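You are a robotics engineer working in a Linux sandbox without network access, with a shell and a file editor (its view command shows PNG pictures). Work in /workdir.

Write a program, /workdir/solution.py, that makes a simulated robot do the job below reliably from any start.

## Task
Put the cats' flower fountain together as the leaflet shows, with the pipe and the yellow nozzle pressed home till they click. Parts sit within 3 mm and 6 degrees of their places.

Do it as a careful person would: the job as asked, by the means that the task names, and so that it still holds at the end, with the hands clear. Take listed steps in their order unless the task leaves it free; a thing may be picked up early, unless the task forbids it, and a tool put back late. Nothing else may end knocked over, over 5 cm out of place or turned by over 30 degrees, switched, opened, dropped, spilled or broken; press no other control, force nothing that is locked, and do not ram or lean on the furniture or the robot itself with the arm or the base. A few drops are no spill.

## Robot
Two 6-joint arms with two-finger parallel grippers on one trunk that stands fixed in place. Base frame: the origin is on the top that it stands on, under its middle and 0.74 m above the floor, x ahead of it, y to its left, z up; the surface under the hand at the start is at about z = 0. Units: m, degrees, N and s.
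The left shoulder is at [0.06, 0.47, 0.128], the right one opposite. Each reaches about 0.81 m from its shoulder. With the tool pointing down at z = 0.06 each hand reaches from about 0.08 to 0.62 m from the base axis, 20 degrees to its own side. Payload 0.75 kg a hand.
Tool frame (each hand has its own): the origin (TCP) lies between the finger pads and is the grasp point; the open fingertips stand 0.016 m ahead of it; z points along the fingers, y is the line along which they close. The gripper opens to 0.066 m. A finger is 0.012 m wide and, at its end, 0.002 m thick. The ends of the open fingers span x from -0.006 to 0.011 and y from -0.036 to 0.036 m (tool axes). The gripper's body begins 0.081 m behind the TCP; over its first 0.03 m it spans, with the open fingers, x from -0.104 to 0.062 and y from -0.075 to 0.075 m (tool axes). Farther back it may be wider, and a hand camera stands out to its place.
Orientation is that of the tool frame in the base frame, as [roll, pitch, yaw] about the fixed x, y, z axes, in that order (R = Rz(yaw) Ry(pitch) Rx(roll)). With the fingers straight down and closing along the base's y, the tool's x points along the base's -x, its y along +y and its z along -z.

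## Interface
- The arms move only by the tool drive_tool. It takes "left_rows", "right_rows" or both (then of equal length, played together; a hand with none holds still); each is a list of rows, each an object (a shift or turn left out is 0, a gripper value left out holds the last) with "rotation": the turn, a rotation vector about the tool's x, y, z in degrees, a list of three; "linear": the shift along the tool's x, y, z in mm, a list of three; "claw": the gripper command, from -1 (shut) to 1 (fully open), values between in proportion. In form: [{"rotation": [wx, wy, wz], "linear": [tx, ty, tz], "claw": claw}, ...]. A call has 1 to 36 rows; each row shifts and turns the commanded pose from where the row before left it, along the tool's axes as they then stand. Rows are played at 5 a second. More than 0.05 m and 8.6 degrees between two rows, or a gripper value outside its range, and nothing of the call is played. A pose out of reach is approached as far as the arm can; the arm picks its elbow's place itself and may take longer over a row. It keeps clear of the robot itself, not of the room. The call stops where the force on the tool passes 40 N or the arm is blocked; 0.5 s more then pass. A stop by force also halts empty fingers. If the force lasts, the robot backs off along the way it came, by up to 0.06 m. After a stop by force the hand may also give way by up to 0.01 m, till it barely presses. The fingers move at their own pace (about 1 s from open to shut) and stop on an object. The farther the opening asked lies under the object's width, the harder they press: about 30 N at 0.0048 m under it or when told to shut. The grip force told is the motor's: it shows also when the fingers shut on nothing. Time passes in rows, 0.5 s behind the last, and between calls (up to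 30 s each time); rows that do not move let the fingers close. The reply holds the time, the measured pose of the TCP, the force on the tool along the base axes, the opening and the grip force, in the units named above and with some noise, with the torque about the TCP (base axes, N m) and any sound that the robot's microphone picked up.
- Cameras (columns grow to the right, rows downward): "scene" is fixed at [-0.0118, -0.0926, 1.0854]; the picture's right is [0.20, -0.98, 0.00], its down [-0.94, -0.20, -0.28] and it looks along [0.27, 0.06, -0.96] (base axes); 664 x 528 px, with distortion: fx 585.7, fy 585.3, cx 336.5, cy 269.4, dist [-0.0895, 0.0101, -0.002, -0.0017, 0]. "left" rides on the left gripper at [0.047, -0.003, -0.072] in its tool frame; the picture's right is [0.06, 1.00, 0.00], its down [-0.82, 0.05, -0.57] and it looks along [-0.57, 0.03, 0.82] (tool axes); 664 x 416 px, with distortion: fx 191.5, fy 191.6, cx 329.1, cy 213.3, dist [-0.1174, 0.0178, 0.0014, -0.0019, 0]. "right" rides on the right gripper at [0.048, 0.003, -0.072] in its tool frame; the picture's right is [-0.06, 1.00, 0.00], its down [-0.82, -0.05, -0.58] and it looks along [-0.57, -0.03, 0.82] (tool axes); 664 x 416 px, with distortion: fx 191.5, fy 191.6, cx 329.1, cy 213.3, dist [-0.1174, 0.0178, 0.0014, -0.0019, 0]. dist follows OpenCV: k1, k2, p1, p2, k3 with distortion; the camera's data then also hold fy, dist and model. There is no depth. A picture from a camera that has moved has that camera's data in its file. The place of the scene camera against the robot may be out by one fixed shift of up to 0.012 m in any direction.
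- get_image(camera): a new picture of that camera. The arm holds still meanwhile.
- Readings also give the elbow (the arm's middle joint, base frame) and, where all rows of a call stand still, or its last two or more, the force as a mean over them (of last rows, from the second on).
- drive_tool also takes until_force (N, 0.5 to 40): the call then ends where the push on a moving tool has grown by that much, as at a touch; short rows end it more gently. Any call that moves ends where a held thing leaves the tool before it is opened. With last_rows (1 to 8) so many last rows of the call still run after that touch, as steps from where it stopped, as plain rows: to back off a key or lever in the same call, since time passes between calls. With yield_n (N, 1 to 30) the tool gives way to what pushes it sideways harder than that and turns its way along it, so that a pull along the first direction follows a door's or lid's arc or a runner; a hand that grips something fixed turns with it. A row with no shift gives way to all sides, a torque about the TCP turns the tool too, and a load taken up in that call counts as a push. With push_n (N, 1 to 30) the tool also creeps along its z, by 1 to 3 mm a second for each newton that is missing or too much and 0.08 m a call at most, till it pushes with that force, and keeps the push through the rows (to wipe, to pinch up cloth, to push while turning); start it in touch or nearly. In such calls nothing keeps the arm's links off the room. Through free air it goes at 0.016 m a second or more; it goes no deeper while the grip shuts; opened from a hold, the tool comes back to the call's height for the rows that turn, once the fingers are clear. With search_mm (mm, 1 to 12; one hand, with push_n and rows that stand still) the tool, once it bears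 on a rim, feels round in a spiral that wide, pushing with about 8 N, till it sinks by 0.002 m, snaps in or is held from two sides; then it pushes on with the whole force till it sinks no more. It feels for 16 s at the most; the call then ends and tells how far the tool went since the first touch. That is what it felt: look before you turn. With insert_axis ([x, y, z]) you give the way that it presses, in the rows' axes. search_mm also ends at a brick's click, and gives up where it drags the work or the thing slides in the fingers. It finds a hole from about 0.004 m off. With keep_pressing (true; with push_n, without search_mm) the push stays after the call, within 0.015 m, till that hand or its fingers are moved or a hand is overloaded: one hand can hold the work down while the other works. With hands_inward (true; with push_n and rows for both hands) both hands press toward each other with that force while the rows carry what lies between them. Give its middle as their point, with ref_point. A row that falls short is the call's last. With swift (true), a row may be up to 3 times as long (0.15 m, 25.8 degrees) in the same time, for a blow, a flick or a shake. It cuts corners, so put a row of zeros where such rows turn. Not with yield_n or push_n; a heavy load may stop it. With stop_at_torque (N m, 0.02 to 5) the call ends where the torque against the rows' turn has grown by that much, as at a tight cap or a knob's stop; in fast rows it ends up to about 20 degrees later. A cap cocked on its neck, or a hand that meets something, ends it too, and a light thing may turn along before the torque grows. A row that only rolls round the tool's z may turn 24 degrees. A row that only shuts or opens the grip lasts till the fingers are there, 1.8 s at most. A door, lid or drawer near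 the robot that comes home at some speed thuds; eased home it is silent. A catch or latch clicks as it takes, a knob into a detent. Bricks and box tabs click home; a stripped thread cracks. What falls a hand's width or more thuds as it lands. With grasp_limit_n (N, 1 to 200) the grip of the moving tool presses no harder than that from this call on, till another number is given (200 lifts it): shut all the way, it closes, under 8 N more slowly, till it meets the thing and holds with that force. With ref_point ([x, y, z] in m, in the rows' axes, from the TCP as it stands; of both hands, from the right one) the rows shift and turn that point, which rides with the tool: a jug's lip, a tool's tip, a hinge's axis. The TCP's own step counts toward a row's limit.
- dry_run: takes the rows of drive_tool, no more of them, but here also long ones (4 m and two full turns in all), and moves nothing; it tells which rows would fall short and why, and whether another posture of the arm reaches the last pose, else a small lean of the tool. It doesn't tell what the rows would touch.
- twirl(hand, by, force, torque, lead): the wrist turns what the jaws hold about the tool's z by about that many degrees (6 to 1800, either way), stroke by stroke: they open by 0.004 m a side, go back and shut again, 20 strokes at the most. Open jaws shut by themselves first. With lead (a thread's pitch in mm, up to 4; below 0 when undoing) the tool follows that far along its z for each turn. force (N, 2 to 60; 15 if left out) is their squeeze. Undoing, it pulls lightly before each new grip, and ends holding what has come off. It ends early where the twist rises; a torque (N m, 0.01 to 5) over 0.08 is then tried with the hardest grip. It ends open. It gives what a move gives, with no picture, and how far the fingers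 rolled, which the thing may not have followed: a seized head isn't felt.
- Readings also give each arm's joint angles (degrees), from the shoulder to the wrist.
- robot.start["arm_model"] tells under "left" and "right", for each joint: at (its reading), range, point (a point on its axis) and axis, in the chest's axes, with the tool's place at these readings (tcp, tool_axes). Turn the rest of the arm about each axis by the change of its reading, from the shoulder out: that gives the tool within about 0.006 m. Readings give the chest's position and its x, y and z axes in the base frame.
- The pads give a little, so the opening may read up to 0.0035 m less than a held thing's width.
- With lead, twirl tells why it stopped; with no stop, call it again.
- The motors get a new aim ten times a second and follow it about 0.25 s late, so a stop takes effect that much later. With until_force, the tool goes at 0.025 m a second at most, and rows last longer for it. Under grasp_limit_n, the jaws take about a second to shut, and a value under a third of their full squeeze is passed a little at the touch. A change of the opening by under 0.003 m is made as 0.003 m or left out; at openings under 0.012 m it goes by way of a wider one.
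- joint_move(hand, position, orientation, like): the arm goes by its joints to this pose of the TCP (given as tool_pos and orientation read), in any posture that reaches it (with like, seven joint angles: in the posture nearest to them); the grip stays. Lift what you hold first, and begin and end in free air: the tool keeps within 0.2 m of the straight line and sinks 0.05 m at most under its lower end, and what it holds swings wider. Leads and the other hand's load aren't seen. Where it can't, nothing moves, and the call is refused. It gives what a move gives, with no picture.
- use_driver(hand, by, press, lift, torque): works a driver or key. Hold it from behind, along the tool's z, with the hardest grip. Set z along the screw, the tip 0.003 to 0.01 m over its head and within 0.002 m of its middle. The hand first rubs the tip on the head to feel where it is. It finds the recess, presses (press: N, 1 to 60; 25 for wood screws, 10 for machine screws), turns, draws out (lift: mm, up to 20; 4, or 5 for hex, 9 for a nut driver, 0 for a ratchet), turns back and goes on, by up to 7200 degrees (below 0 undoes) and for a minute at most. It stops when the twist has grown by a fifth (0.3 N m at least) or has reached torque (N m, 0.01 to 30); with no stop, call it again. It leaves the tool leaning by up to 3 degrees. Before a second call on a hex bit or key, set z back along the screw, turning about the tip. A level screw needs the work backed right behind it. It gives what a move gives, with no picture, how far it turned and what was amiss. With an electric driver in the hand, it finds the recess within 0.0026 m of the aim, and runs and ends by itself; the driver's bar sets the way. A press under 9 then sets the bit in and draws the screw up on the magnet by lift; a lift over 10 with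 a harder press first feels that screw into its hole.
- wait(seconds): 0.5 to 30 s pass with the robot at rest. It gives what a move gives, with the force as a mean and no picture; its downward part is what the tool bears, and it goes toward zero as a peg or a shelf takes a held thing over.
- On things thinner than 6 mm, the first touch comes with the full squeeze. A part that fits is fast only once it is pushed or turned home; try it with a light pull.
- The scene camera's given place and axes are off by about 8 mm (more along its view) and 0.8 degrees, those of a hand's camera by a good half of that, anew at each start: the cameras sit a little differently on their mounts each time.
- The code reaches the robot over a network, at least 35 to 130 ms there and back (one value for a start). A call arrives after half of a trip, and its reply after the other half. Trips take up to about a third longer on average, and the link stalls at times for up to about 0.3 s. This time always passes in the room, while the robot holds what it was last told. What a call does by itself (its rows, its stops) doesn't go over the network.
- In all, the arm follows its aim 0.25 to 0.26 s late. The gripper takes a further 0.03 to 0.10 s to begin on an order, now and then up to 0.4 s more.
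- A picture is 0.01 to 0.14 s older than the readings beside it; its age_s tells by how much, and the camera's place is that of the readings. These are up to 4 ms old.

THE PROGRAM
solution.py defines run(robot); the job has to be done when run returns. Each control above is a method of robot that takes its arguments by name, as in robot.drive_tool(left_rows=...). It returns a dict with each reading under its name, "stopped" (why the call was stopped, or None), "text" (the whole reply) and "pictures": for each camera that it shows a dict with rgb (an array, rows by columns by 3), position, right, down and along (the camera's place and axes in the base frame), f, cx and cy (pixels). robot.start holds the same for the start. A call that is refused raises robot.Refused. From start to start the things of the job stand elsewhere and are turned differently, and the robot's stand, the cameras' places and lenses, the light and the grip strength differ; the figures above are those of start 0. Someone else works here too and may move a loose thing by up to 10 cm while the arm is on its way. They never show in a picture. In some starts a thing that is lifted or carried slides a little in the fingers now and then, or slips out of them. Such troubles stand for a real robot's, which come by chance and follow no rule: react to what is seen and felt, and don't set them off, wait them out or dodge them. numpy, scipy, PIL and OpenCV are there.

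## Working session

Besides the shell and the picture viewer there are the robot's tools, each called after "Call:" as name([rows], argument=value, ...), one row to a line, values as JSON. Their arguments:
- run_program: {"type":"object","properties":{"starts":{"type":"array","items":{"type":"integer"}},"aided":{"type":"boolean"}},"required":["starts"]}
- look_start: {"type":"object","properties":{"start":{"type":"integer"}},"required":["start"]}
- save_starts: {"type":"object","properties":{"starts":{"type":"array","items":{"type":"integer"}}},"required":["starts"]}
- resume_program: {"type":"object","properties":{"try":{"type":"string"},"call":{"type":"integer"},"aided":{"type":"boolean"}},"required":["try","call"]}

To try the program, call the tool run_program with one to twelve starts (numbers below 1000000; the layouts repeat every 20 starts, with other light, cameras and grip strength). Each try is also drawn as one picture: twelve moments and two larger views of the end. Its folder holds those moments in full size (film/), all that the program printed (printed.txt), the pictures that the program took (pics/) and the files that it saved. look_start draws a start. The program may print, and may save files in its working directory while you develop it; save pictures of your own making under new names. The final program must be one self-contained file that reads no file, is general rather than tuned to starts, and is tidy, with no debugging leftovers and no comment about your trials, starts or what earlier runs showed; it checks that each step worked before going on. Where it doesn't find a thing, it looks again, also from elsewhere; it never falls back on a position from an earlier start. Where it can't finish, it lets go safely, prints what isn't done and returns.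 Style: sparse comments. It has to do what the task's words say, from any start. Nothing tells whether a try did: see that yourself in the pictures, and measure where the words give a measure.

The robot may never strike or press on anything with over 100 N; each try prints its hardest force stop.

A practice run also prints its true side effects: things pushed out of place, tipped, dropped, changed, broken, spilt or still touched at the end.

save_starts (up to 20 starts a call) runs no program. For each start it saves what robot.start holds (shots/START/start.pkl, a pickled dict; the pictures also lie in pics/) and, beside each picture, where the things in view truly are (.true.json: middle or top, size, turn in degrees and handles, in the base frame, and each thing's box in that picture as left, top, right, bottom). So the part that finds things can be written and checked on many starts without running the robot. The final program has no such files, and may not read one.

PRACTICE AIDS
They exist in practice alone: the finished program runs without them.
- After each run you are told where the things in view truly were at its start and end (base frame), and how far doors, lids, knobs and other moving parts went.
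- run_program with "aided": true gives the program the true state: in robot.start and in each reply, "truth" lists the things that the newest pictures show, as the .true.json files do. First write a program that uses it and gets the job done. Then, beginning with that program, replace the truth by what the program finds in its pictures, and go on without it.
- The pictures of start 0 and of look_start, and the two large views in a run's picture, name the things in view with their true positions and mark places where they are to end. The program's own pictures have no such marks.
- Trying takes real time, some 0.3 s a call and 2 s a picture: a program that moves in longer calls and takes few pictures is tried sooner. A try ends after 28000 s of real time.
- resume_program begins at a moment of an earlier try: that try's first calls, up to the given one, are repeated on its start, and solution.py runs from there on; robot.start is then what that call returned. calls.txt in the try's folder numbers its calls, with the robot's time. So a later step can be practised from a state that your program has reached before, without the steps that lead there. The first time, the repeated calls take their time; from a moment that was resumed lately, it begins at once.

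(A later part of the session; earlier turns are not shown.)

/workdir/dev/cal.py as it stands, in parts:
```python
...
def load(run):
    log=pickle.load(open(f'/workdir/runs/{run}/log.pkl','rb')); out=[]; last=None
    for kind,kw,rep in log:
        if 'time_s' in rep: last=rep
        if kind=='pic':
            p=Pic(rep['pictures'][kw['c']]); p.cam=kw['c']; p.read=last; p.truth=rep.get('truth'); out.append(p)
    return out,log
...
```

```bash
cd /workdir; cat dev/build.py dev/wrap.py dev/sum.py dev/end.py dev/snap.py; ls; ls dev; ls runs 2>/dev/null | tail -20
```

```text
# build.py [final] | - [expfile] | run_start:call[,run_start:call...] expfile
import sys,glob,base64,zlib,pickle
s=''.join(open(f).read() for f in sorted(glob.glob('/workdir/src/p[1-9]*.py')))
a=sys.argv[1:]
if a!=['final']:
    s+=open('/workdir/dev/wrap.py').read(); R={}
    for spec in a[0].split(',') if a and a[0]!='-' else []:
        run,n=spec.split(':'); run='/workdir/runs/'+run.replace('_','_start'); f=sorted(glob.glob(f'{run}/ck_{n}_*.pkl'))[0]
        t=[l[2]['time_s'] for l in pickle.load(open(run+'/log.pkl','rb'))[:int(n)] if 'time_s' in l[2]][-1]
        R[t]=base64.b64encode(zlib.compress(open(f,'rb').read())).decode(); print(f,t)
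    s+='RESUME=%r\n'%R
    if len(a)>1: s+=open(a[1]).read()
open('/workdir/solution.py','w').write(s); compile(s,'s','exec')


# ================================================================ DEV WRAPPER
import pickle, io, time, base64, traceback, zlib
np.set_printoptions(precision=1, suppress=True, linewidth=250, floatmode='fixed', sign=' ')
NAMES={'fountain basin':'basin','fountain pump':'pump','intake sponge':'sponge','filter holder':'holder','carbon filter':'filter','fountain cover':'cover','fountain flower':'flower','riser pipe':'pipe','yellow nozzle':'nozzle','flower fountain tray':'tray'}
class D: pass
D.log=[]; D.n=0; D.truth={}; D.t=0; D.out=None; D.npic=0; D.job=None; D.tic=time.process_time()
def say(*a):
    D.out.write(' '.join(str(x) for x in a)+'\n'); D.out.flush()
class Proxy:
    def __init__(s, r): s.r=r; s.start=r.start; s.Refused=r.Refused
    def __getattr__(s, k):
        def f(**kw):
            D.n+=1
            try: rep=getattr(s.r,k)(**kw)
            except s.Refused as e:
                say('#%d REFUSED'%D.n,k,e); raise
            D.log.append((k,kw,{a:b for a,b in rep.items() if a!='pictures'}|({'pictures':{c:{x:y for x,y in p.items() if x!='rgb'} for c,p in rep['pictures'].items()}} if 'pictures' in rep else {})))
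            if 'time_s' in rep: D.t=rep['time_s']
            if k=='get_image' and rep.get('truth'): D.truth=rep['truth']
            if k!='get_image':
                h='left' if 'left_rows' in kw or kw.get('hand')=='left' else 'right'
                ex={a:b for a,b in rep.items() if a not in ('text','truth','pictures','time_s','stopped') and not a.startswith(('left','right','chest'))}
                say('#%d t%.1f'%(D.n,D.t),h[0],len(kw.get(h+'_rows',[])),'grip' if 'grasp_limit_n' in kw else 'feel' if 'search_mm' in kw else {a:b for a,b in kw.items() if 'rows' not in a} or '',np.array(rep[h+'_tool_pos'])*1000,'F',np.array(rep[h+'_force']),'w%.1f'%(rep[h+'_width']*1000),rep['stopped'] or '', 'HEARD '+str(rep['heard']) if 'heard' in rep else '')
            return rep
        return f
def true_of(part):
    th=D.truth if isinstance(D.truth,list) else D.truth.get('things',[])
    c=[t for t in th if NAMES.get(t['name'])==part.name]
    if not c: return None
    m=carry(part.world,part.shape.middle)
    return min(c,key=lambda t:norm(np.array(t['centre'])*1000-m))
def err(part):
    t=true_of(part)
    if t is None: return ''
    e=carry(part.world,part.shape.middle)-np.array(t['centre'])*1000
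    return '(%.1f %.1f %.1f y%.1f t%.0f/%s)'%(*e,wrap(yaw_of(part.world)-t['yaw'],part.shape.period) if part.shape.period else 0,tilt_of(part.world),t['tilt'])
def dumps(job):
    class P(pickle.Pickler):
        def persistent_id(s,o):
            if isinstance(o,Proxy): return ('robot','')
            if isinstance(o,type) and globals().get(o.__name__) is o: return ('cls',o.__name__)
            if isinstance(o,Shape): return ('shape',[k for k,v in SHAPES.items() if v is o][0])
    b=io.BytesIO(); P(b).dump(job); return b.getvalue()
def loads(b,robot):
    class U(pickle.Unpickler):
        def persistent_load(s,i): return robot if i[0]=='robot' else globals()[i[1]] if i[0]=='cls' else SHAPES[i[1]]
    return U(io.BytesIO(b)).load()
def brief(a):
    return 'pic' if isinstance(a,Picture) else a.name if hasattr(a,'name') else 'g(%d,%d,%d)'%(a.height,a.yaw,a.lean) if isinstance(a,Grasp) else '%s/%.0f'%(a[:3,3],yaw_of(a)) if isinstance(a,np.ndarray) and a.ndim==2 else '[%s]'%','.join(map(brief,a)) if isinstance(a,(list,tuple)) else '%.1f'%a if isinstance(a,float) else str(a)
def traced(cls,name,check=False):
    if not hasattr(cls,name): return
    f=getattr(cls,name)
    def g(s,*a,**k):
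        say('==',name,*map(brief,a),'call',D.n)
        if check: open('ck_%d_%s.pkl'%(D.n,name),'wb').write(dumps((s,a,D.n)))
        try: r=f(s,*a,**k)
        except Trouble as e:
            say('== TROUBLE in',name,e); raise
        if r is not None and not isinstance(r,(Picture,list)): say('==',name,'->',brief(r))
        return r
    g.__name__=name
    setattr(cls,name,g)
for n_ in 'search fetch release set_down press seated find_fountain orient align'.split(): traced(Job,n_)
for n_ in 'advance put insert'.split(): traced(Job,n_,True)
traced(Planner,'plan')
_stroke=Arm.stroke
def stroke(s,goal,*a):
    _stroke(s,goal,*a); say('   miss',(s.tool.world@s.load.T-goal@s.load.T)[:3,3])
Arm.stroke=stroke
_doubt=Eyes.doubt
def doubt(s,p,part,fit):
    f=_doubt(s,p,part,fit); p.all[part]=f; f.doubted='' if f is fit else '*%.2f'%fit.quality; return f
Eyes.doubt=doubt
_turned=Eyes.turned
def turned(s,p,part):
    v=_turned(s,p,part); say('   vote',part.name,'%.0f'%v); return v
Eyes.turned=turned
_shoot,_fit,_look,_find=Eyes.shoot,Eyes.fit,Eyes.look,Eyes.find
def shoot(s,camera):
    p=_shoot(s,camera); p.all={}; p.n=D.n; return p
def fit(s,picture,part,*a,**k):
    f=_fit(s,picture,part,*a,**k)
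    if f: picture.all[part]=f
    return f
def draw(p,tag=''):
    im=cv2.resize(p.rgb[...,::-1].clip(0,255).astype(np.uint8),None,fx=2,fy=2,interpolation=cv2.INTER_CUBIC)
    for f in p.all.values():
        if f.count:
            for u,m in zip(p.project(carry(f.pose,f.edges[:,:3])),f.met): cv2.circle(im,tuple((((u+.5)*2-.5)*16).astype(int)),14,(255,0,255) if m>.3 else (0,0,255),-1,cv2.LINE_AA,4)
    cv2.imwrite('o%04d.jpg'%p.n,im if not p.camera.arm else im[:560,164:1164],[cv2.IMWRITE_JPEG_QUALITY,88])
def look(s,camera,*w,**k):
    open('s%04d.pkl'%(D.n+1),'wb').write(zlib.compress(dumps((s,camera,w)),1))
    p=_look(s,camera,*w,**k)
    say('#%d'%p.n,camera.name.upper(),*['%s%s%.2f/%d/%.1f%s%s'%(pt.name[:3],':' if pt in p.seen else '!',f.quality,f.count,f.surprise,getattr(f,'doubted',''),err(pt) if pt in w or pt.name in('basin','pipe') else '') for pt,f in p.all.items()])
    draw(p); return p
def find(s,p,part,*a,**k):
    f=_find(s,p,part,*a,**k)
    say('   find',part.name,p.camera.name,f and '%.2f/%d'%(f.merit,f.count),part.known and (brief(part.world),err(part)))
    if f: p.all[part]=f; draw(p)
    return f
Eyes.shoot,Eyes.fit,Eyes.look,Eyes.find=shoot,fit,look,find
_run=run
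def run(robot):
    D.out=open('trace.txt','w'); r=Proxy(robot)
    try:
        if RESUME:
            job,a,D.n=loads(zlib.decompress(base64.b64decode(RESUME[min(RESUME,key=lambda t:abs(t-robot.start.get("time_s",0)))])),r); job.on_reply(robot.start) if 'time_s' in robot.start else 0; resumed(job,*a)
        else: _run(r)
    except Exception:
        say(traceback.format_exc()); print(traceback.format_exc()[-500:])
    finally:
        pickle.dump(D.log,open('log.pkl','wb')); print('calls',D.n,'t',D.t,'cpu %.0f'%(time.process_time()-D.tic))
# sum.py 'glob': one block per run: attempts per part, troubles, final truth errors
import sys,re,glob,pickle,numpy as np
NAMES={'fountain basin':'basin','fountain pump':'pump','intake sponge':'sponge','filter holder':'holder','carbon filter':'filter','fountain cover':'cover','fountain flower':'flower','riser pipe':'pipe','yellow nozzle':'nozzle'}
for run in sorted(glob.glob('/workdir/runs/'+sys.argv[1])):
    out=run.split('start')[-1]+':'; n=0; F=0
    for l in open(run+'/trace.txt'):
        m=re.match(r'#(\d+)',l)
        if m: n=int(m.group(1))
        w=l.split()
        if l.startswith('== advance'): out+=' |%s@%s'%(w[2][:3],w[-1])
        elif l.startswith('== plan ->') and 'fetching' in locals() and fetching: out+=' '+re.sub(r'\[(.).*?,g(\(.*?\)).*',r'\1\2',w[3]); fetching=False
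        elif l.startswith('== fetch') and 'call' in l: fetching=True
        elif l.startswith('== insert') and 'call' in l: out+=' i'
        elif l.startswith('   miss'): out+='.'
        elif l.startswith('== set_down') and 'call' in l: out+=' DOWN'
        elif l.startswith('== search') and 'call' in l and n>40: out+=' SEARCH%d'%n
        elif l.startswith('== seated -> False'): out+=' UNSEATED%d'%n
        elif l.startswith('== TROUBLE in advance'): out+=' T%d<%s>'%(n,' '.join(w[4:])[-34:])
        elif l.startswith('Traceback'): out+=' CRASH'
        elif m and ' t' in l[:8]:
            if ' feel ' in l: out+=' feel'
            if 'HEARD' in l: out+=' %s(%s)'%(l.split('HEARD ')[1].strip(),re.search(r'F \[.*?(-?[\d.]+)\]',l).group(1))
            if 'stopped' in l: out+=' STOP%d'%n
    print(out,'end',n)
# end.py glob: last true pose of each part against its seat
import sys,glob,pickle,numpy as np
NAMES={'fountain basin':'basin','fountain pump':'pump','intake sponge':'sponge','filter holder':'holder','carbon filter':'filter','fountain cover':'cover','fountain flower':'flower','riser pipe':'pipe','yellow nozzle':'nozzle'}
SE={'pump':(8,0,26.5,360),'sponge':(47,0,21,180),'pipe':(0,0,85,0),'holder':(0,0,67.7,180),'filter':(56.5,0,70,180),'cover':(0,0,93,180),'flower':(0,0,116,0),'nozzle':(0,0,135,0)}
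for run in sorted(glob.glob('/workdir/runs/'+sys.argv[1])):
    L=pickle.load(open(run+'/log.pkl','rb')); B=None; last={}; snaps=0
    for k,kw,r in L:
        snaps+=str(r.get('heard')).count('snap')
        if k!='get_image': continue
        for t in r.get('truth',[]):
            if t['name']=='fountain basin': B=t
        for t in r.get('truth',[]):
            n=NAMES.get(t['name'])
            if n in SE and B:
                a=np.radians(B['yaw']); d=(np.array(t['centre'])-B['centre'])*1e3; x,y=d[0]*np.cos(a)+d[1]*np.sin(a),-d[0]*np.sin(a)+d[1]*np.cos(a); s=SE[n]
                key=n
                if n=='filter':
                    if np.hypot(x,y)>110: continue
                    key+='+-'[int(x<0)]; x=abs(x)
                last[key]=(x-s[0],y-s[1],t['centre'][2]*1e3-s[2],(t['yaw']-B['yaw']+s[3]/2)%s[3]-s[3]/2 if s[3] else 0,t['tilt'])
    bad=[k+'(%.0f %.0f %.0f y%.0f t%d)'%v for k,v in last.items() if np.linalg.norm(v[:3])>2.6 or abs(v[3])>3 or v[4]>2]
    print(run[-12:],'snaps',snaps,'' if len(last)==9 else 'only %d'%len(last),*bad)
from lib import *
import zlib,io,os
class Mock:
    def get_image(s,camera): return s.rep
def loads(f,robot=None):
    class U(pickle.Unpickler):
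        def persistent_load(s,i): return robot if i[0]=='robot' else globals()[i[1]] if i[0]=='cls' else SHAPES[i[1]]
    b=open(f,'rb').read()
    return U(io.BytesIO(b if 'ck_' in f else zlib.decompress(b))).load()
LOG={}; PICS={}
def get(run,n,kind='t'):
    run=run if run[0]=='/' else '/workdir/runs/'+run
    if run not in LOG:
        LOG[run]=pickle.load(open(run+'/log.pkl','rb'))
        fs=sorted((f for f in glob.glob(run+'/pics/*.png') if '/000_' not in f),key=lambda f:int(os.path.basename(f).split('_')[0]))
        PICS[run]=dict(zip([i+1 for i,l in enumerate(LOG[run]) if l[0]=='get_image'],fs))
    r=Mock(); e,cam,extra=loads(f'{run}/{kind}{n:04d}.pkl',r); log=LOG[run]
    k,kw,rep=log[n-1] if not isinstance(log,dict) else log[n]
    shot=dict(rep['pictures'][cam.name]); shot['rgb']=cv2.imread(PICS[run][n])[...,::-1]
    r.rep={'pictures':{cam.name:shot}}; e.truth=rep.get('truth',[])
    return e,cam,extra
def numbers(run,kind='t'): return sorted(int(f[-8:-4]) for f in glob.glob(f'/workdir/runs/{run}/{kind}[0-9]*.pkl'))
def labels(sh):
    lab={}
    for bi,bl in enumerate(sh.blocks):
        ks=bl.kinds
        for k in ks:
            bl.kinds=k
            for r_ in bl.edges(sh.pitch): lab[r_[:13].round(2).tobytes()]='%d%s'%(bi,k)
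        bl.kinds=ks
    return lab
dev
pics
runs
shots
solution.py
src
start0
T4.pkl
T4b.pkl
base0.py
bench.py
build.py
c1.py
c10.py
c11.py
c12.py
c2.py
c3.py
c4.py
c5.py
c6.py
c7.py
c8.py
c9.py
cal.py
cams_007_start1.pkl
cams_007_start10.pkl
crop.py
e1.py
e2.py
e3.py
e4.py
e5.py
end.py
ins.py
kin.py
lib.py
mont.py
par.pkl
par2.pkl
pj.py
plot.py
rel.py
sh.py
snap.py
sum.py
t1.py
t2.py
t3.py
t4.py
t5.py
t6.py
t7.py
t8.py
t9.py
tr.sh
tt.py
vw.py
wrap.py
x_cheat.py
x_fric.py
x_press.py
011_start101
011_start106
011_start107
011_start110
011_start111
012_start100
013_start102
013_start103
013_start104
013_start105
013_start108
013_start109
013_start112
013_start113
013_start114
013_start115
013_start116
013_start117
014_start117
015_start113
```

View /workdir/start0/pics/000_scene.png

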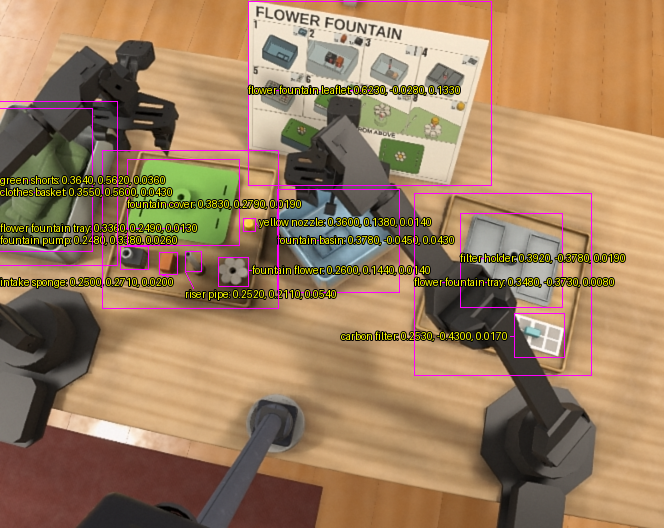

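```bash
cd /workdir; ls shots; python3 - <<'E'
import json,glob,numpy as np
for s in range(20):
    t=json.load(open(glob.glob(f'shots/{s}/**/*scene*.true.json',recursive=True)[0]))
    t=t if isinstance(t,list) else t['things']
    print(s,' '.join('%s(%.0f,%.0f,y%.0f)'%(x['name'].split()[-1][:4],x['centre'][0]*1e3,x['centre'][1]*1e3,x['yaw']) for x in t if x['name'].split()[-1] in('tray','basin','basket','leaflet','cover','holder') or 'fountain' not in x['name'] and x['name'].split()[-1] not in ('sponge','pipe','nozzle','filter')))
E
```

```text
0
1
10
11
12
13
14
15
16
17
18
19
2
3
4
5
6
7
8
9Traceback (most recent call last):
  File "<stdin>", line 5, in <module>
  File "<stdin>", line 5, in <genexpr>
KeyError: 'yaw'
```

```bash
cd /workdir; python3 - <<'E'
import json,glob,numpy as np
for s in range(20):
    t=json.load(open(glob.glob(f'shots/{s}/**/*scene*.true.json',recursive=True)[0]))
    t=t if isinstance(t,list) else t['things']
    print(s,' '.join('%s(%.0f,%.0f,y%.0f)'%(x['name'].split()[-1][:4],x['centre'][0]*1e3,x['centre'][1]*1e3,x.get('yaw',999)) for x in t if x['name'].split()[-1] in('tray','basin','basket','leaflet','cover','holder') or 'fountain' not in x['name'] and x['name'].split()[-1] not in ('sponge','pipe','nozzle','filter')))
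E
python3 dev/sum.py '013_*'; python3 dev/end.py '01[345]_*'
```

```text
0 basi(378,-45,y136) hold(392,-378,y-96) cove(383,279,y-88) tray(336,249,y-88) leaf(623,-28,y-90) shor(364,562,y999) bask(355,560,y-90) tray(348,-373,y-96)
1 basi(280,-30,y-154) hold(391,-375,y-83) cove(392,292,y-90) tray(344,264,y-90) leaf(614,25,y-93) shor(364,562,y999) bask(355,560,y-90) tray(346,-381,y-83)
2 basi(356,-48,y-6) hold(407,-380,y-91) cove(370,297,y-78) tray(329,259,y-78) shor(364,562,y999) bask(355,560,y-90) leaf(625,-40,y-90) tray(362,-379,y-91)
3 basi(314,-39,y-6) hold(393,-375,y-92) cove(409,293,y-91) tray(360,266,y-91) leaf(626,-57,y-90) tray(348,-373,y-92) shor(365,562,y999) bask(355,560,y-90)
4 basi(324,-110,y88) hold(410,-386,y-89) cove(395,226,y-91) tray(346,199,y-91) leaf(625,-90,y-90) tray(365,-387,y-89) shor(365,512,y999) bask(355,510,y-90)
5 basi(319,-53,y92) hold(390,-356,y-95) cove(403,243,y-90) tray(355,215,y-90) leaf(623,-71,y-90) shor(365,512,y999) bask(355,510,y-90) tray(345,-352,y-95)
6 basi(288,61,y-99) hold(396,-271,y-86) cove(396,396,y-91) tray(351,-274,y-86) tray(347,369,y-91)
7 basi(331,57,y-98) hold(350,-269,y-87) cove(357,372,y-91) tray(306,-271,y-87) tray(309,345,y-91) shor(314,662,y999) bask(305,660,y-90)
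8 basi(372,-29,y-1) hold(401,-350,y-89) cove(403,293,y-90) leaf(622,5,y-89) tray(355,265,y-90) tray(356,-351,y-89)
9 basi(292,-45,y38) hold(398,-376,y-94) cove(408,295,y-94) leaf(625,-40,y-90) tray(359,270,y-94) tray(353,-373,y-94)
10 basi(304,-22,y84) hold(402,-316,y-86) cove(403,293,y-90) tray(355,265,y-90) leaf(625,-40,y-90) tray(357,-319,y-86) shor(365,562,y999) bask(355,560,y-90)
11 basi(378,-119,y95) hold(397,-393,y-90) cove(385,247,y-85) tray(340,215,y-85) leaf(614,-140,y-90) tray(352,-393,y-90) shor(365,512,y999) bask(355,510,y-90)
12 basi(284,-47,y-112) hold(395,-357,y-91) cove(405,276,y-89) tray(358,247,y-89) leaf(625,-17,y-90) tray(350,-356,y-91) shor(365,562,y999) bask(355,560,y-90)
13 basi(346,-62,y172) hold(395,-390,y-94) cove(396,234,y-92) tray(346,208,y-92) leaf(628,-84,y-90) shor(365,512,y999) bask(355,510,y-90) tray(350,-387,y-94)
14 basi(400,-72,y-179) hold(396,-354,y-97) cove(383,281,y-87) tray(337,250,y-87) leaf(625,-40,y-90) tray(351,-348,y-97) shor(365,562,y999) bask(355,560,y-90)
15 basi(370,-100,y3) hold(394,-381,y-91) cove(395,210,y-90) tray(347,182,y-90) tray(349,-380,y-91) leaf(619,-168,y-91) shor(365,462,y999) bask(355,460,y-90)
16 basi(339,-35,y-170) hold(402,-300,y-91) cove(403,308,y-88) tray(356,278,y-88) shor(365,562,y999) bask(355,560,y-90) leaf(625,-40,y-90) tray(357,-299,y-91)
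17 basi(403,-41,y172) hold(392,-326,y-87) cove(403,243,y-90) tray(355,215,y-90) leaf(625,-90,y-90) tray(347,-328,y-87) shor(365,512,y999) bask(355,510,y-90)
18 basi(367,-108,y-20) hold(391,-431,y-82) cove(402,213,y-92) tray(353,187,y-92) leaf(625,-90,y-90) tray(346,-438,y-82) shor(364,512,y999)
19 basi(300,-31,y29) hold(400,-345,y-90) cove(403,293,y-90) tray(355,265,y-90) leaf(618,-72,y-91) shor(365,562,y999) bask(355,560,y-90) tray(355,-345,y-90)
102: |pum@28 l(24,0,0) DOWN |->@False |pum@51 r(24,0,0)... i.. i |->@True |spo@95 l(24,0,0) DOWN |->@False |spo@119 r(24,0,10).... i |->@True |pip@162 l(38,105,20)... i snap(19.9) |->@True |hol@213 r(21,105,0). i |->@True |fil@267 r(19,0,0).. i |->@True |fil@301 r(19,90,-10).... i |->@True |cov@337 l(22,135,30).. i |->@True |flo@389 l(15,0,20).. i |->@True |noz@435 l(12,30,20).. i snap(11.9) |->@True end 478
103: |pum@27 l(24,90,-10)..... i |->@True |spo@64 l(24,0,30) T72<the sponge is not where it was> |spo@72 SEARCH72 l(24,180,30)..... i |->@True |pip@113 l(38,60,20)... i snap(19.8) |->@True |hol@163 r(21,90,0)... i |->@True |fil@219 r(19,180,-10).. i |->@True |fil@253 r(19,180,0).... i |->@True |cov@291 l(22,120,20).. i |->@True |flo@343 l(15,240,20)... i |->@True |noz@389 l(12,120,20).... i snap(13.1) UNSEATED440 |->@False |noz@440 r(12,300,0)... i |->@True end 482
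104: |pum@27 l(24,90,0) DOWN |->@False |pum@53 r(24,270,0) T61<the pump is not where it was> |pum@61 SEARCH61 r(24,0,10)... i |->@True |spo@104 l(24,0,0) DOWN |->@False |spo@129 r(24,0,0)... i. i |->@True |pip@175 l(38,330,30)..... i snap(19.3) |->@True |hol@224 r(21,135,0)... i |->@True |fil@282 r(19,180,0). i |->@True |fil@317 r(19,180,0).. i |->@True |cov@350 l(22,0,38)... i |->@True |flo@401 r(15,240,20)... i |->@True |noz@443 l(12,30,38)... i snap(12.8) |->@True end 491
105: |pum@32 l(24,180,10)... i |->@True |spo@71 l(24,0,10).. i |->@True |pip@109 l(38,105,20)... i snap(17.6) |->@True |hol@156 r(21,135,0).... i |->@True |fil@214 r(19,0,0). i |->@True |fil@247 r(19,180,-10).. i |->@True |cov@280 l(22,15,20)... i |->@True |flo@333 l(15,120,20).. i |->@True |noz@378 l(12,135,20)... i snap(16.5) |->@True end 425
108: |pum@27 l(24,0,30) STOP39..... i... i |->@True |spo@77 l(24,0,0) DOWN |->@False |spo@100 r(24,0,20)..... i UNSEATED147 |->@False |spo@147 r(24,0,20)..... i |->@True |pip@187 l(38,75,20).... i snap(18.8) |->@True |hol@236 r(21,90,10)..... i |->@True |fil@295 r(19,90,20).... i |->@True |fil@335 r(19,180,0). i |->@True |cov@367 l(22,300,20).... i |->@True |flo@419 l(15,60,20)..... i |->@True |noz@467 l(12,90,20).... i snap(17.9) |->@True end 515
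109: |pum@27 l(24,90,0) DOWN |->@False |pum@50 r(24,0,0).. i |->@True |spo@86 l(24,0,0).. i |->@True |pip@121 l(38,120,20)... i snap(19.5) |->@True |hol@170 r(21,75,0).. i |->@True |fil@225 r(19,270,-10).. i |->@True |fil@260 r(19,180,0). i |->@True |cov@295 l(22,105,20). i |->@True |flo@347 l(15,180,20).... i |->@True |noz@394 l(12,60,20).... i snap(15.5) |->@True end 441
112: |pum@25 l(24,0,20).. i.. i feel STOP59 |->@True |spo@65 l(24,0,30).... i |->@True |pip@104 l(38,90,10). i.. i snap(17.2) |->@True |hol@161 r(21,120,0). i |->@True |fil@216 r(19,180,0)... i |->@True |fil@250 r(19,180,10)... i |->@True |cov@284 l(22,15,20).. i. i |->@True |flo@355 l(15,0,10).. i |->@True |noz@400 l(12,105,10).... i snap(16.2) |->@True end 448
113: |pum@25 l(24,90,0) DOWN |->@False |pum@48 r(24,270,0)..... i |->@True |spo@86 l(24,0,0) DOWN |->@False |spo@110 r(24,180,0)..... i |->@True |pip@148 l(38,345,30). i |->@True |hol@201 r(21,90,0).... i |->@True |fil@259 r(19,180,-10)..... i |->@True |fil@298 r(19,180,0)... i |->@True |cov@332 l(22,315,30). i |->@True |flo@383 l(15,0,30). i |->@True |noz@429 l(12,60,30)... i snap(13.1) snap(17.1) UNSEATED480 |->@False |noz@480 r(12,240,0).... i. i... i.. i... i.. i. i UNSEATED591 |->@False |noz@591 r(12,240,0) T609<the basin is not where it was> |noz@609 SEARCH609 pop(2.2) CRASH end 632
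114: |pum@25 l(24,90,0) DOWN |->@False |pum@48 r(24,180,0)... i..... i feel STOP90..... i..... i..... i feel STOP122..... i..... i..... i feel..... i..... i T180<the pump does not go in> |pum@180 DOWN |->@False |pum@190 r(24,180,0).. i.. i feel..... i..... i..... i feel STOP254..... i..... i..... i feel..... i..... i T313<the pump does not go in> |pum@313 DOWN |->@False |pum@323 r(24,180,0)... i |->@True |spo@358 l(24,0,0) DOWN |->@False |spo@383 r(24,180,0)... i |->@True |pip@418 l(38,210,30)... i STOP461 T462<ipe has slipped out of the fingers> |pip@462 SEARCH462 CRASH end 500
115: |pum@25 l(24,0,0) DOWN |->@False |pum@48 r(24,0,0)... i |->@True |spo@84 l(24,0,0) DOWN |->@False |spo@110 r(24,0,0). i |->@True |pip@144 r(38,195,38). i snap(20.8) UNSEATED187 |->@False |pip@187 r(38,150,0).... i.. i feel STOP229 |->@True |hol@237 r(21,60,0).. i |->@True |fil@294 r(19,180,0).... i |->@True |fil@329 r(19,180,0).. i |->@True |cov@361 l(22,120,38)... i |->@True |flo@417 r(15,240,20).... i |->@True |noz@457 l(12,30,38)..... i snap(13.8) |->@True end 508
116: |pum@25 l(24,90,10)..... i |->@True |spo@63 l(24,0,0) DOWN |->@False |spo@86 r(24,180,0)..... i |->@True |pip@123 l(38,135,20)... i |->@True |hol@173 r(21,120,0)... i |->@True |fil@232 r(19,270,20)... i |->@True |fil@267 r(19,180,0)..... i |->@True |cov@303 l(22,120,20)... i |->@True |flo@356 l(15,60,20).... i |->@True |noz@404 l(12,120,20). i snap, snap(19.1) |->@True end 448
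117: |pum@28 l(24,90,0) DOWN |->@False |pum@52 r(24,0,-10)... i |->@True |spo@90 l(24,0,0) DOWN |->@False |spo@114 r(24,180,0).. i |->@True |pip@149 l(38,315,30).. i STOP191 T192<ipe has slipped out of the fingers> |pip@192 SEARCH192 r(38,180,30) T215<the pipe is not where it was> |pip@215 SEARCH215 r(38,180,30) T236<the pipe is not where it was> |pip@236 SEARCH236 r(38,180,30) T257<the pipe is not where it was> |pip@257 SEARCH257 r(38,180,30) T278<the pipe is not where it was> |pip@278 SEARCH278 r(38,180,30) T299<the pipe is not where it was> |pip@299 SEARCH299 r(38,180,30) T320<the pipe is not where it was> |pip@320 SEARCH320 r(38,180,30) T341<the pipe is not where it was> CRASH end 341
013_start102 snaps 2  nozzle(1 0 0 y0 t4)
013_start103 snaps 2  pump(-2 -6 10 y-57 t0) holder(2 -1 2 y0 t0) pipe(2 0 10 y0 t0) nozzle(2 0 11 y0 t3) filter+(1 -1 3 y0 t0) filter-(-1 -2 3 y0 t0)
013_start104 snaps 2  nozzle(0 0 0 y0 t4)
013_start105 snaps 2  nozzle(0 -0 0 y0 t4)
013_start108 snaps 2  sponge(-1 1 0 y0 t180) nozzle(-0 1 0 y0 t3)
013_start109 snaps 2  nozzle(-1 -1 0 y0 t4)
013_start112 snaps 2 
013_start113 snaps 2  pump(-2 -3 26 y-62 t2) holder(-35 283 -9 y14 t0) cover(-37 282 -12 y0 t0) flower(-36 283 -12 y0 t0) pipe(-36 283 -1 y0 t0) nozzle(-25 287 95 y0 t33) filter-(-3 1 21 y0 t2) filter+(2 1 20 y0 t2)
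013_start114 snaps 0 only 7 holder(0 285 -49 y83 t0) cover(13 -350 -74 y-87 t0) flower(134 -213 -102 y0 t0) nozzle(33 -208 -121 y0 t0)
013_start115 snaps 2  nozzle(0 0 0 y0 t3)
013_start116 snaps 2  nozzle(-0 0 0 y0 t4)
013_start117 snaps 0 only 7 holder(-29 284 -49 y-79 t0) cover(40 -281 -74 y-82 t0) flower(148 -135 -102 y0 t0) nozzle(48 -139 -121 y0 t0)
014_start117 snaps 1 only 7 holder(-29 284 -49 y-79 t0) cover(40 -281 -74 y-82 t0) flower(148 -135 -102 y0 t0) nozzle(48 -139 -121 y0 t0)
015_start113 snaps 0 only 7 holder(-94 318 -49 y-86 t0) cover(-8 -300 -74 y-84 t0) flower(107 -158 -102 y0 t0) nozzle(6 -158 -121 y0 t0)
```

```bash
cd /workdir; cat dev/x_press.py; cat runs/015_start113/trace.txt | head -60; cat runs/014_start117/trace.txt | head -40; grep -n -A28 'insert pipe' runs/013_start116/trace.txt | cut -c1-170 | head -40
```

```text
def resumed(job,part,arm,cameras,attempt):
    job.insert(part,arm,cameras,attempt)
    job.release(arm,job.basin)
== insert pipe left [left,right] 0 call 175
#176 t343.6 l 5  [346.2 -59.5  94.0] F [ 3.4 -2.4  2.6] w10.9  
#177 t345.0 l 4  [347.4 -59.4  93.1] F [-5.5 10.2 -0.4] w10.9  
#178 t346.8 l 6  [347.8 -60.1  92.2] F [ 0.1  1.3  4.3] w10.9  
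#179 t349.0 l 8  [347.9 -60.6  92.2] F [ 3.3 -3.3  6.9] w10.9  
#180 LEFT bas:0.59/96/1.3(-1.2 5.2 -0.5 y0.4 t0/0) pum:0.52/88/1.3 spo:0.86/62/1.4 pip!0.57/45/0.9(-2.6 3.2 -2.6 y0.0 t1/1)
#181 RIGHT bas:0.85/236/1.3(-1.2 5.2 -0.5 y0.4 t0/0) pum:0.63/74/1.1 spo:0.88/27/0.6 pip:0.56/38/0.8(-2.7 3.5 -2.5 y0.0 t2/1) hol:0.79/52/0.7 cov!0.38/98/0.4 flo:0.73/57/0.6
== insert -> False
== release left basin call 181
#182 t351.9 l 3 grip [345.9 -59.0  86.5] F [ 1.2 -1.2  2.8] w25.8  
#183 t354.1 l 8  [345.8 -57.9 113.0] F [ 0.4 -0.7 -5.8] w25.8  
#184 LEFT bas:0.72/139/1.5(-1.2 5.2 -0.5 y0.4 t0/0) pum:0.48/85/1.8 spo:0.90/62/0.9 pip:0.66/94/1.0(-1.8 3.9 7.6 y0.0 t1/1) hol:0.88/15/0.2
#185 t356.9 l 6  [346.6 -58.3 174.6] F [ 1.4 -0.3 -5.1] w25.8  
#186 LEFT bas:0.88/238/2.5(-1.2 5.1 -0.5 y0.4 t0/0) pum:0.67/85/1.4 spo:0.93/49/1.0 pip:0.80/91/1.8*0.66(-1.5 6.2 1.4 y0.0 t1/0) hol:0.85/55/0.7 fil:0.95/93/0.6
== insert pipe left [left,right] 0 call 178
#179 t366.0 l 5  [401.5 -40.6  96.3] F [ 1.2 -2.7  2.5] w10.9  
#180 t367.8 l 6  [402.0 -40.3  93.8] F [-0.4 -1.6  3.1] w10.9  
#181 t369.6 l 6  [402.6 -40.3  91.8] F [-5.6 10.1  1.3] w10.9  
#182 t371.6 l 7  [401.7 -40.5  88.6] F [ 1.6 -1.1  3.4] w10.9  
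#183 t373.5 l 7  [402.9 -41.2  88.0] F [-3.3  6.5  0.0] w10.9  
#184 t375.7 l 8  [402.5 -40.7  84.3] F [-2.3  2.5  3.9] w10.9  
#185 t377.9 l 8  [402.7 -41.4  83.9] F [ 0.5 -1.3  5.9] w10.9  
== press pipe left call 185
#186 t379.2 l 4  [400.9 -39.0  83.9] F [-3.0  4.3  4.5] w10.9  
#187 t380.6 l 4  [401.1 -39.3  83.7] F [-0.9  0.1  9.3] w10.9  
#188 t381.9 l 4  [401.5 -39.8  83.8] F [ 1.7 -2.3 14.4] w10.9  
#189 t383.3 l 4  [401.8 -40.2  83.7] F [-4.9  7.2 15.0] w10.9  
#190 t384.6 l 4  [402.1 -40.8  83.4] F [  1.1   0.0  18.8] w10.9  
#191 t386.0 l 4  [402.1 -40.8  83.3] F [-1.8  2.6 18.6] w10.9  
#192 t387.4 l 4  [401.7 -40.4  82.4] F [-0.1 -0.3 22.3] w10.9  HEARD snap
#193 t388.8 l 4  [402.0 -40.5  82.6] F [ 0.4  1.6  0.8] w10.9  
#194 LEFT bas:0.81/36/3.1(-5.7 -7.7 -0.5 y-0.7 t0/0) pum:0.69/80/2.9 spo:0.89/58/1.5 pip!0.34/45/0.8(-6.1 -8.0 -0.1 y0.0 t0/1)
#195 RIGHT bas:0.76/218/1.4(-5.7 -7.7 -0.5 y-0.7 t0/0) pip:0.84/37/1.1(-5.3 -8.0 1.1 y0.0 t1/1) flo:0.78/36/0.3
== insert -> True
== release left basin call 195
#196 t391.3 l 3 grip [401.8 -40.6  82.7] F [ 0.2  0.1  1.0] w25.8  
#197 t393.3 l 7  [402.5 -41.0 111.2] F [ 0.9 -0.5 -5.3] w25.8  
#198 LEFT bas:0.73/137/1.5(-5.7 -7.7 -0.5 y-0.7 t0/0) pum:0.57/81/1.4 spo:0.93/48/1.4 pip:0.76/88/0.7*0.63(-6.5 -6.4 -0.1 y0.0 t0/0) hol:0.95/18/0.5 fil:0.94/51/0.5 fil:0.87/77/1.0
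#199 t396.1 l 6  [403.5 -42.5 170.6] F [ 2.7 -5.8 -1.4] w25.8  
#200 LEFT bas:0.81/227/2.3(-5.7 -7.7 -0.5 y-0.7 t0/0) pum:0.83/83/1.6 spo:0.96/22/0.7 pip:0.91/88/1.2(-5.9 -7.1 -0.1 y0.0 t0/0) hol:0.98/161/1.3 fil:0.92/148/0.6 fil:0.87/139/0.7
229:== insert pipe left [left,right] 0 call 152
230-#153 t302.1 l 5  [339.0 -37.5  96.6] F [ 0.5 -1.2  3.3] w10.9  
231-#154 t303.7 l 5  [338.2 -38.0  94.8] F [ 2.8 -2.9  4.2] w10.9  
232-#155 t305.5 l 6  [337.7 -37.0  88.3] F [-5.7  6.1  0.8] w10.9  
233-#156 t307.0 l 4  [338.1 -37.8  87.7] F [-0.1  0.6  2.2] w10.9  
234-#157 t308.6 l 5  [338.3 -38.0  87.2] F [-3.6  5.1  5.8] w10.9  
235-#158 t310.6 l 7  [338.6 -38.4  87.1] F [-1.2  2.3  9.0] w10.9  
236-== press pipe left call 158
237-#159 t312.2 l 5  [338.2 -37.7  87.2] F [-2.1  3.2  7.8] w10.9  
238-#160 t313.9 l 5  [337.9 -37.6  87.0] F [ 1.4 -2.1 12.5] w10.9  
239-#161 t315.5 l 5  [337.5 -36.9  86.5] F [ 2.1 -5.0 17.3] w10.9  
240-#162 t317.1 l 5  [336.2 -34.5  85.3] F [-1.1  2.0 20.1] w10.9  
241-#163 t318.7 l 5  [335.8 -33.6  84.4] F [ 3.0 -6.3 23.8] w10.9  
242-#164 t320.3 l 5  [335.3 -32.1  83.6] F [ 3.8 -6.6 25.7] w10.9  
243-#165 t322.0 l 5  [334.1 -29.2  81.7] F [ 3.9 -5.7 26.9] w11.2  
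244-#166 t323.8 l 6  [334.6 -29.5  82.8] F [-0.6  1.0  0.4] w10.9  
245-#167 LEFT bas:0.68/69/3.1(13.5 7.7 -0.5 y1.1 t0/0) pum:0.61/62/2.1 spo:0.93/62/1.2 pip!0.35/43/2.6(14.3 4.9 -5.1 y0.0 t3/10)
246-#168 RIGHT bas:0.79/188/0.7(13.5 7.7 -0.5 y1.1 t0/0) pum!0.37/58/1.9 hol:0.94/118/1.0 fil:0.95/36/0.5 cov!0.36/89/0.3 flo:0.79/46/0.3
247-== insert -> True
248-== release left basin call 168
249-#169 t326.7 l 3 grip [334.8 -29.0  82.7] F [ 0.2 -0.6 -0.4] w26.0  
250-#170 t328.9 l 8  [335.5 -30.0 110.5] F [ 1.1 -0.6 -4.7] w26.0  
251-#171 LEFT bas:0.76/132/1.8(13.5 7.7 -0.5 y1.1 t0/0) pum:0.74/70/0.7 spo:0.92/62/0.8 pip:0.76/90/2.1*0.63(12.1 10.8 0.9 y0.0 t2/0) hol:0.83/27/0.7
252-#172 t331.8 l 6  [336.6 -31.9 175.3] F [-0.3  1.8 -4.0] w26.0  
253-#173 LEFT bas:0.76/233/1.7(13.5 7.7 -0.5 y1.1 t0/0) pum:0.63/81/0.6 spo:0.85/62/0.6 pip:0.84/90/2.3(12.7 9.0 0.5 y0.0 t1/0) hol:0.88/96/0.7 fil:0.74/25/0.7
254-== seated pipe [pic,pic] call 173
255-== seated -> True
256-== advance -> True
257-== advance holder call 173
```

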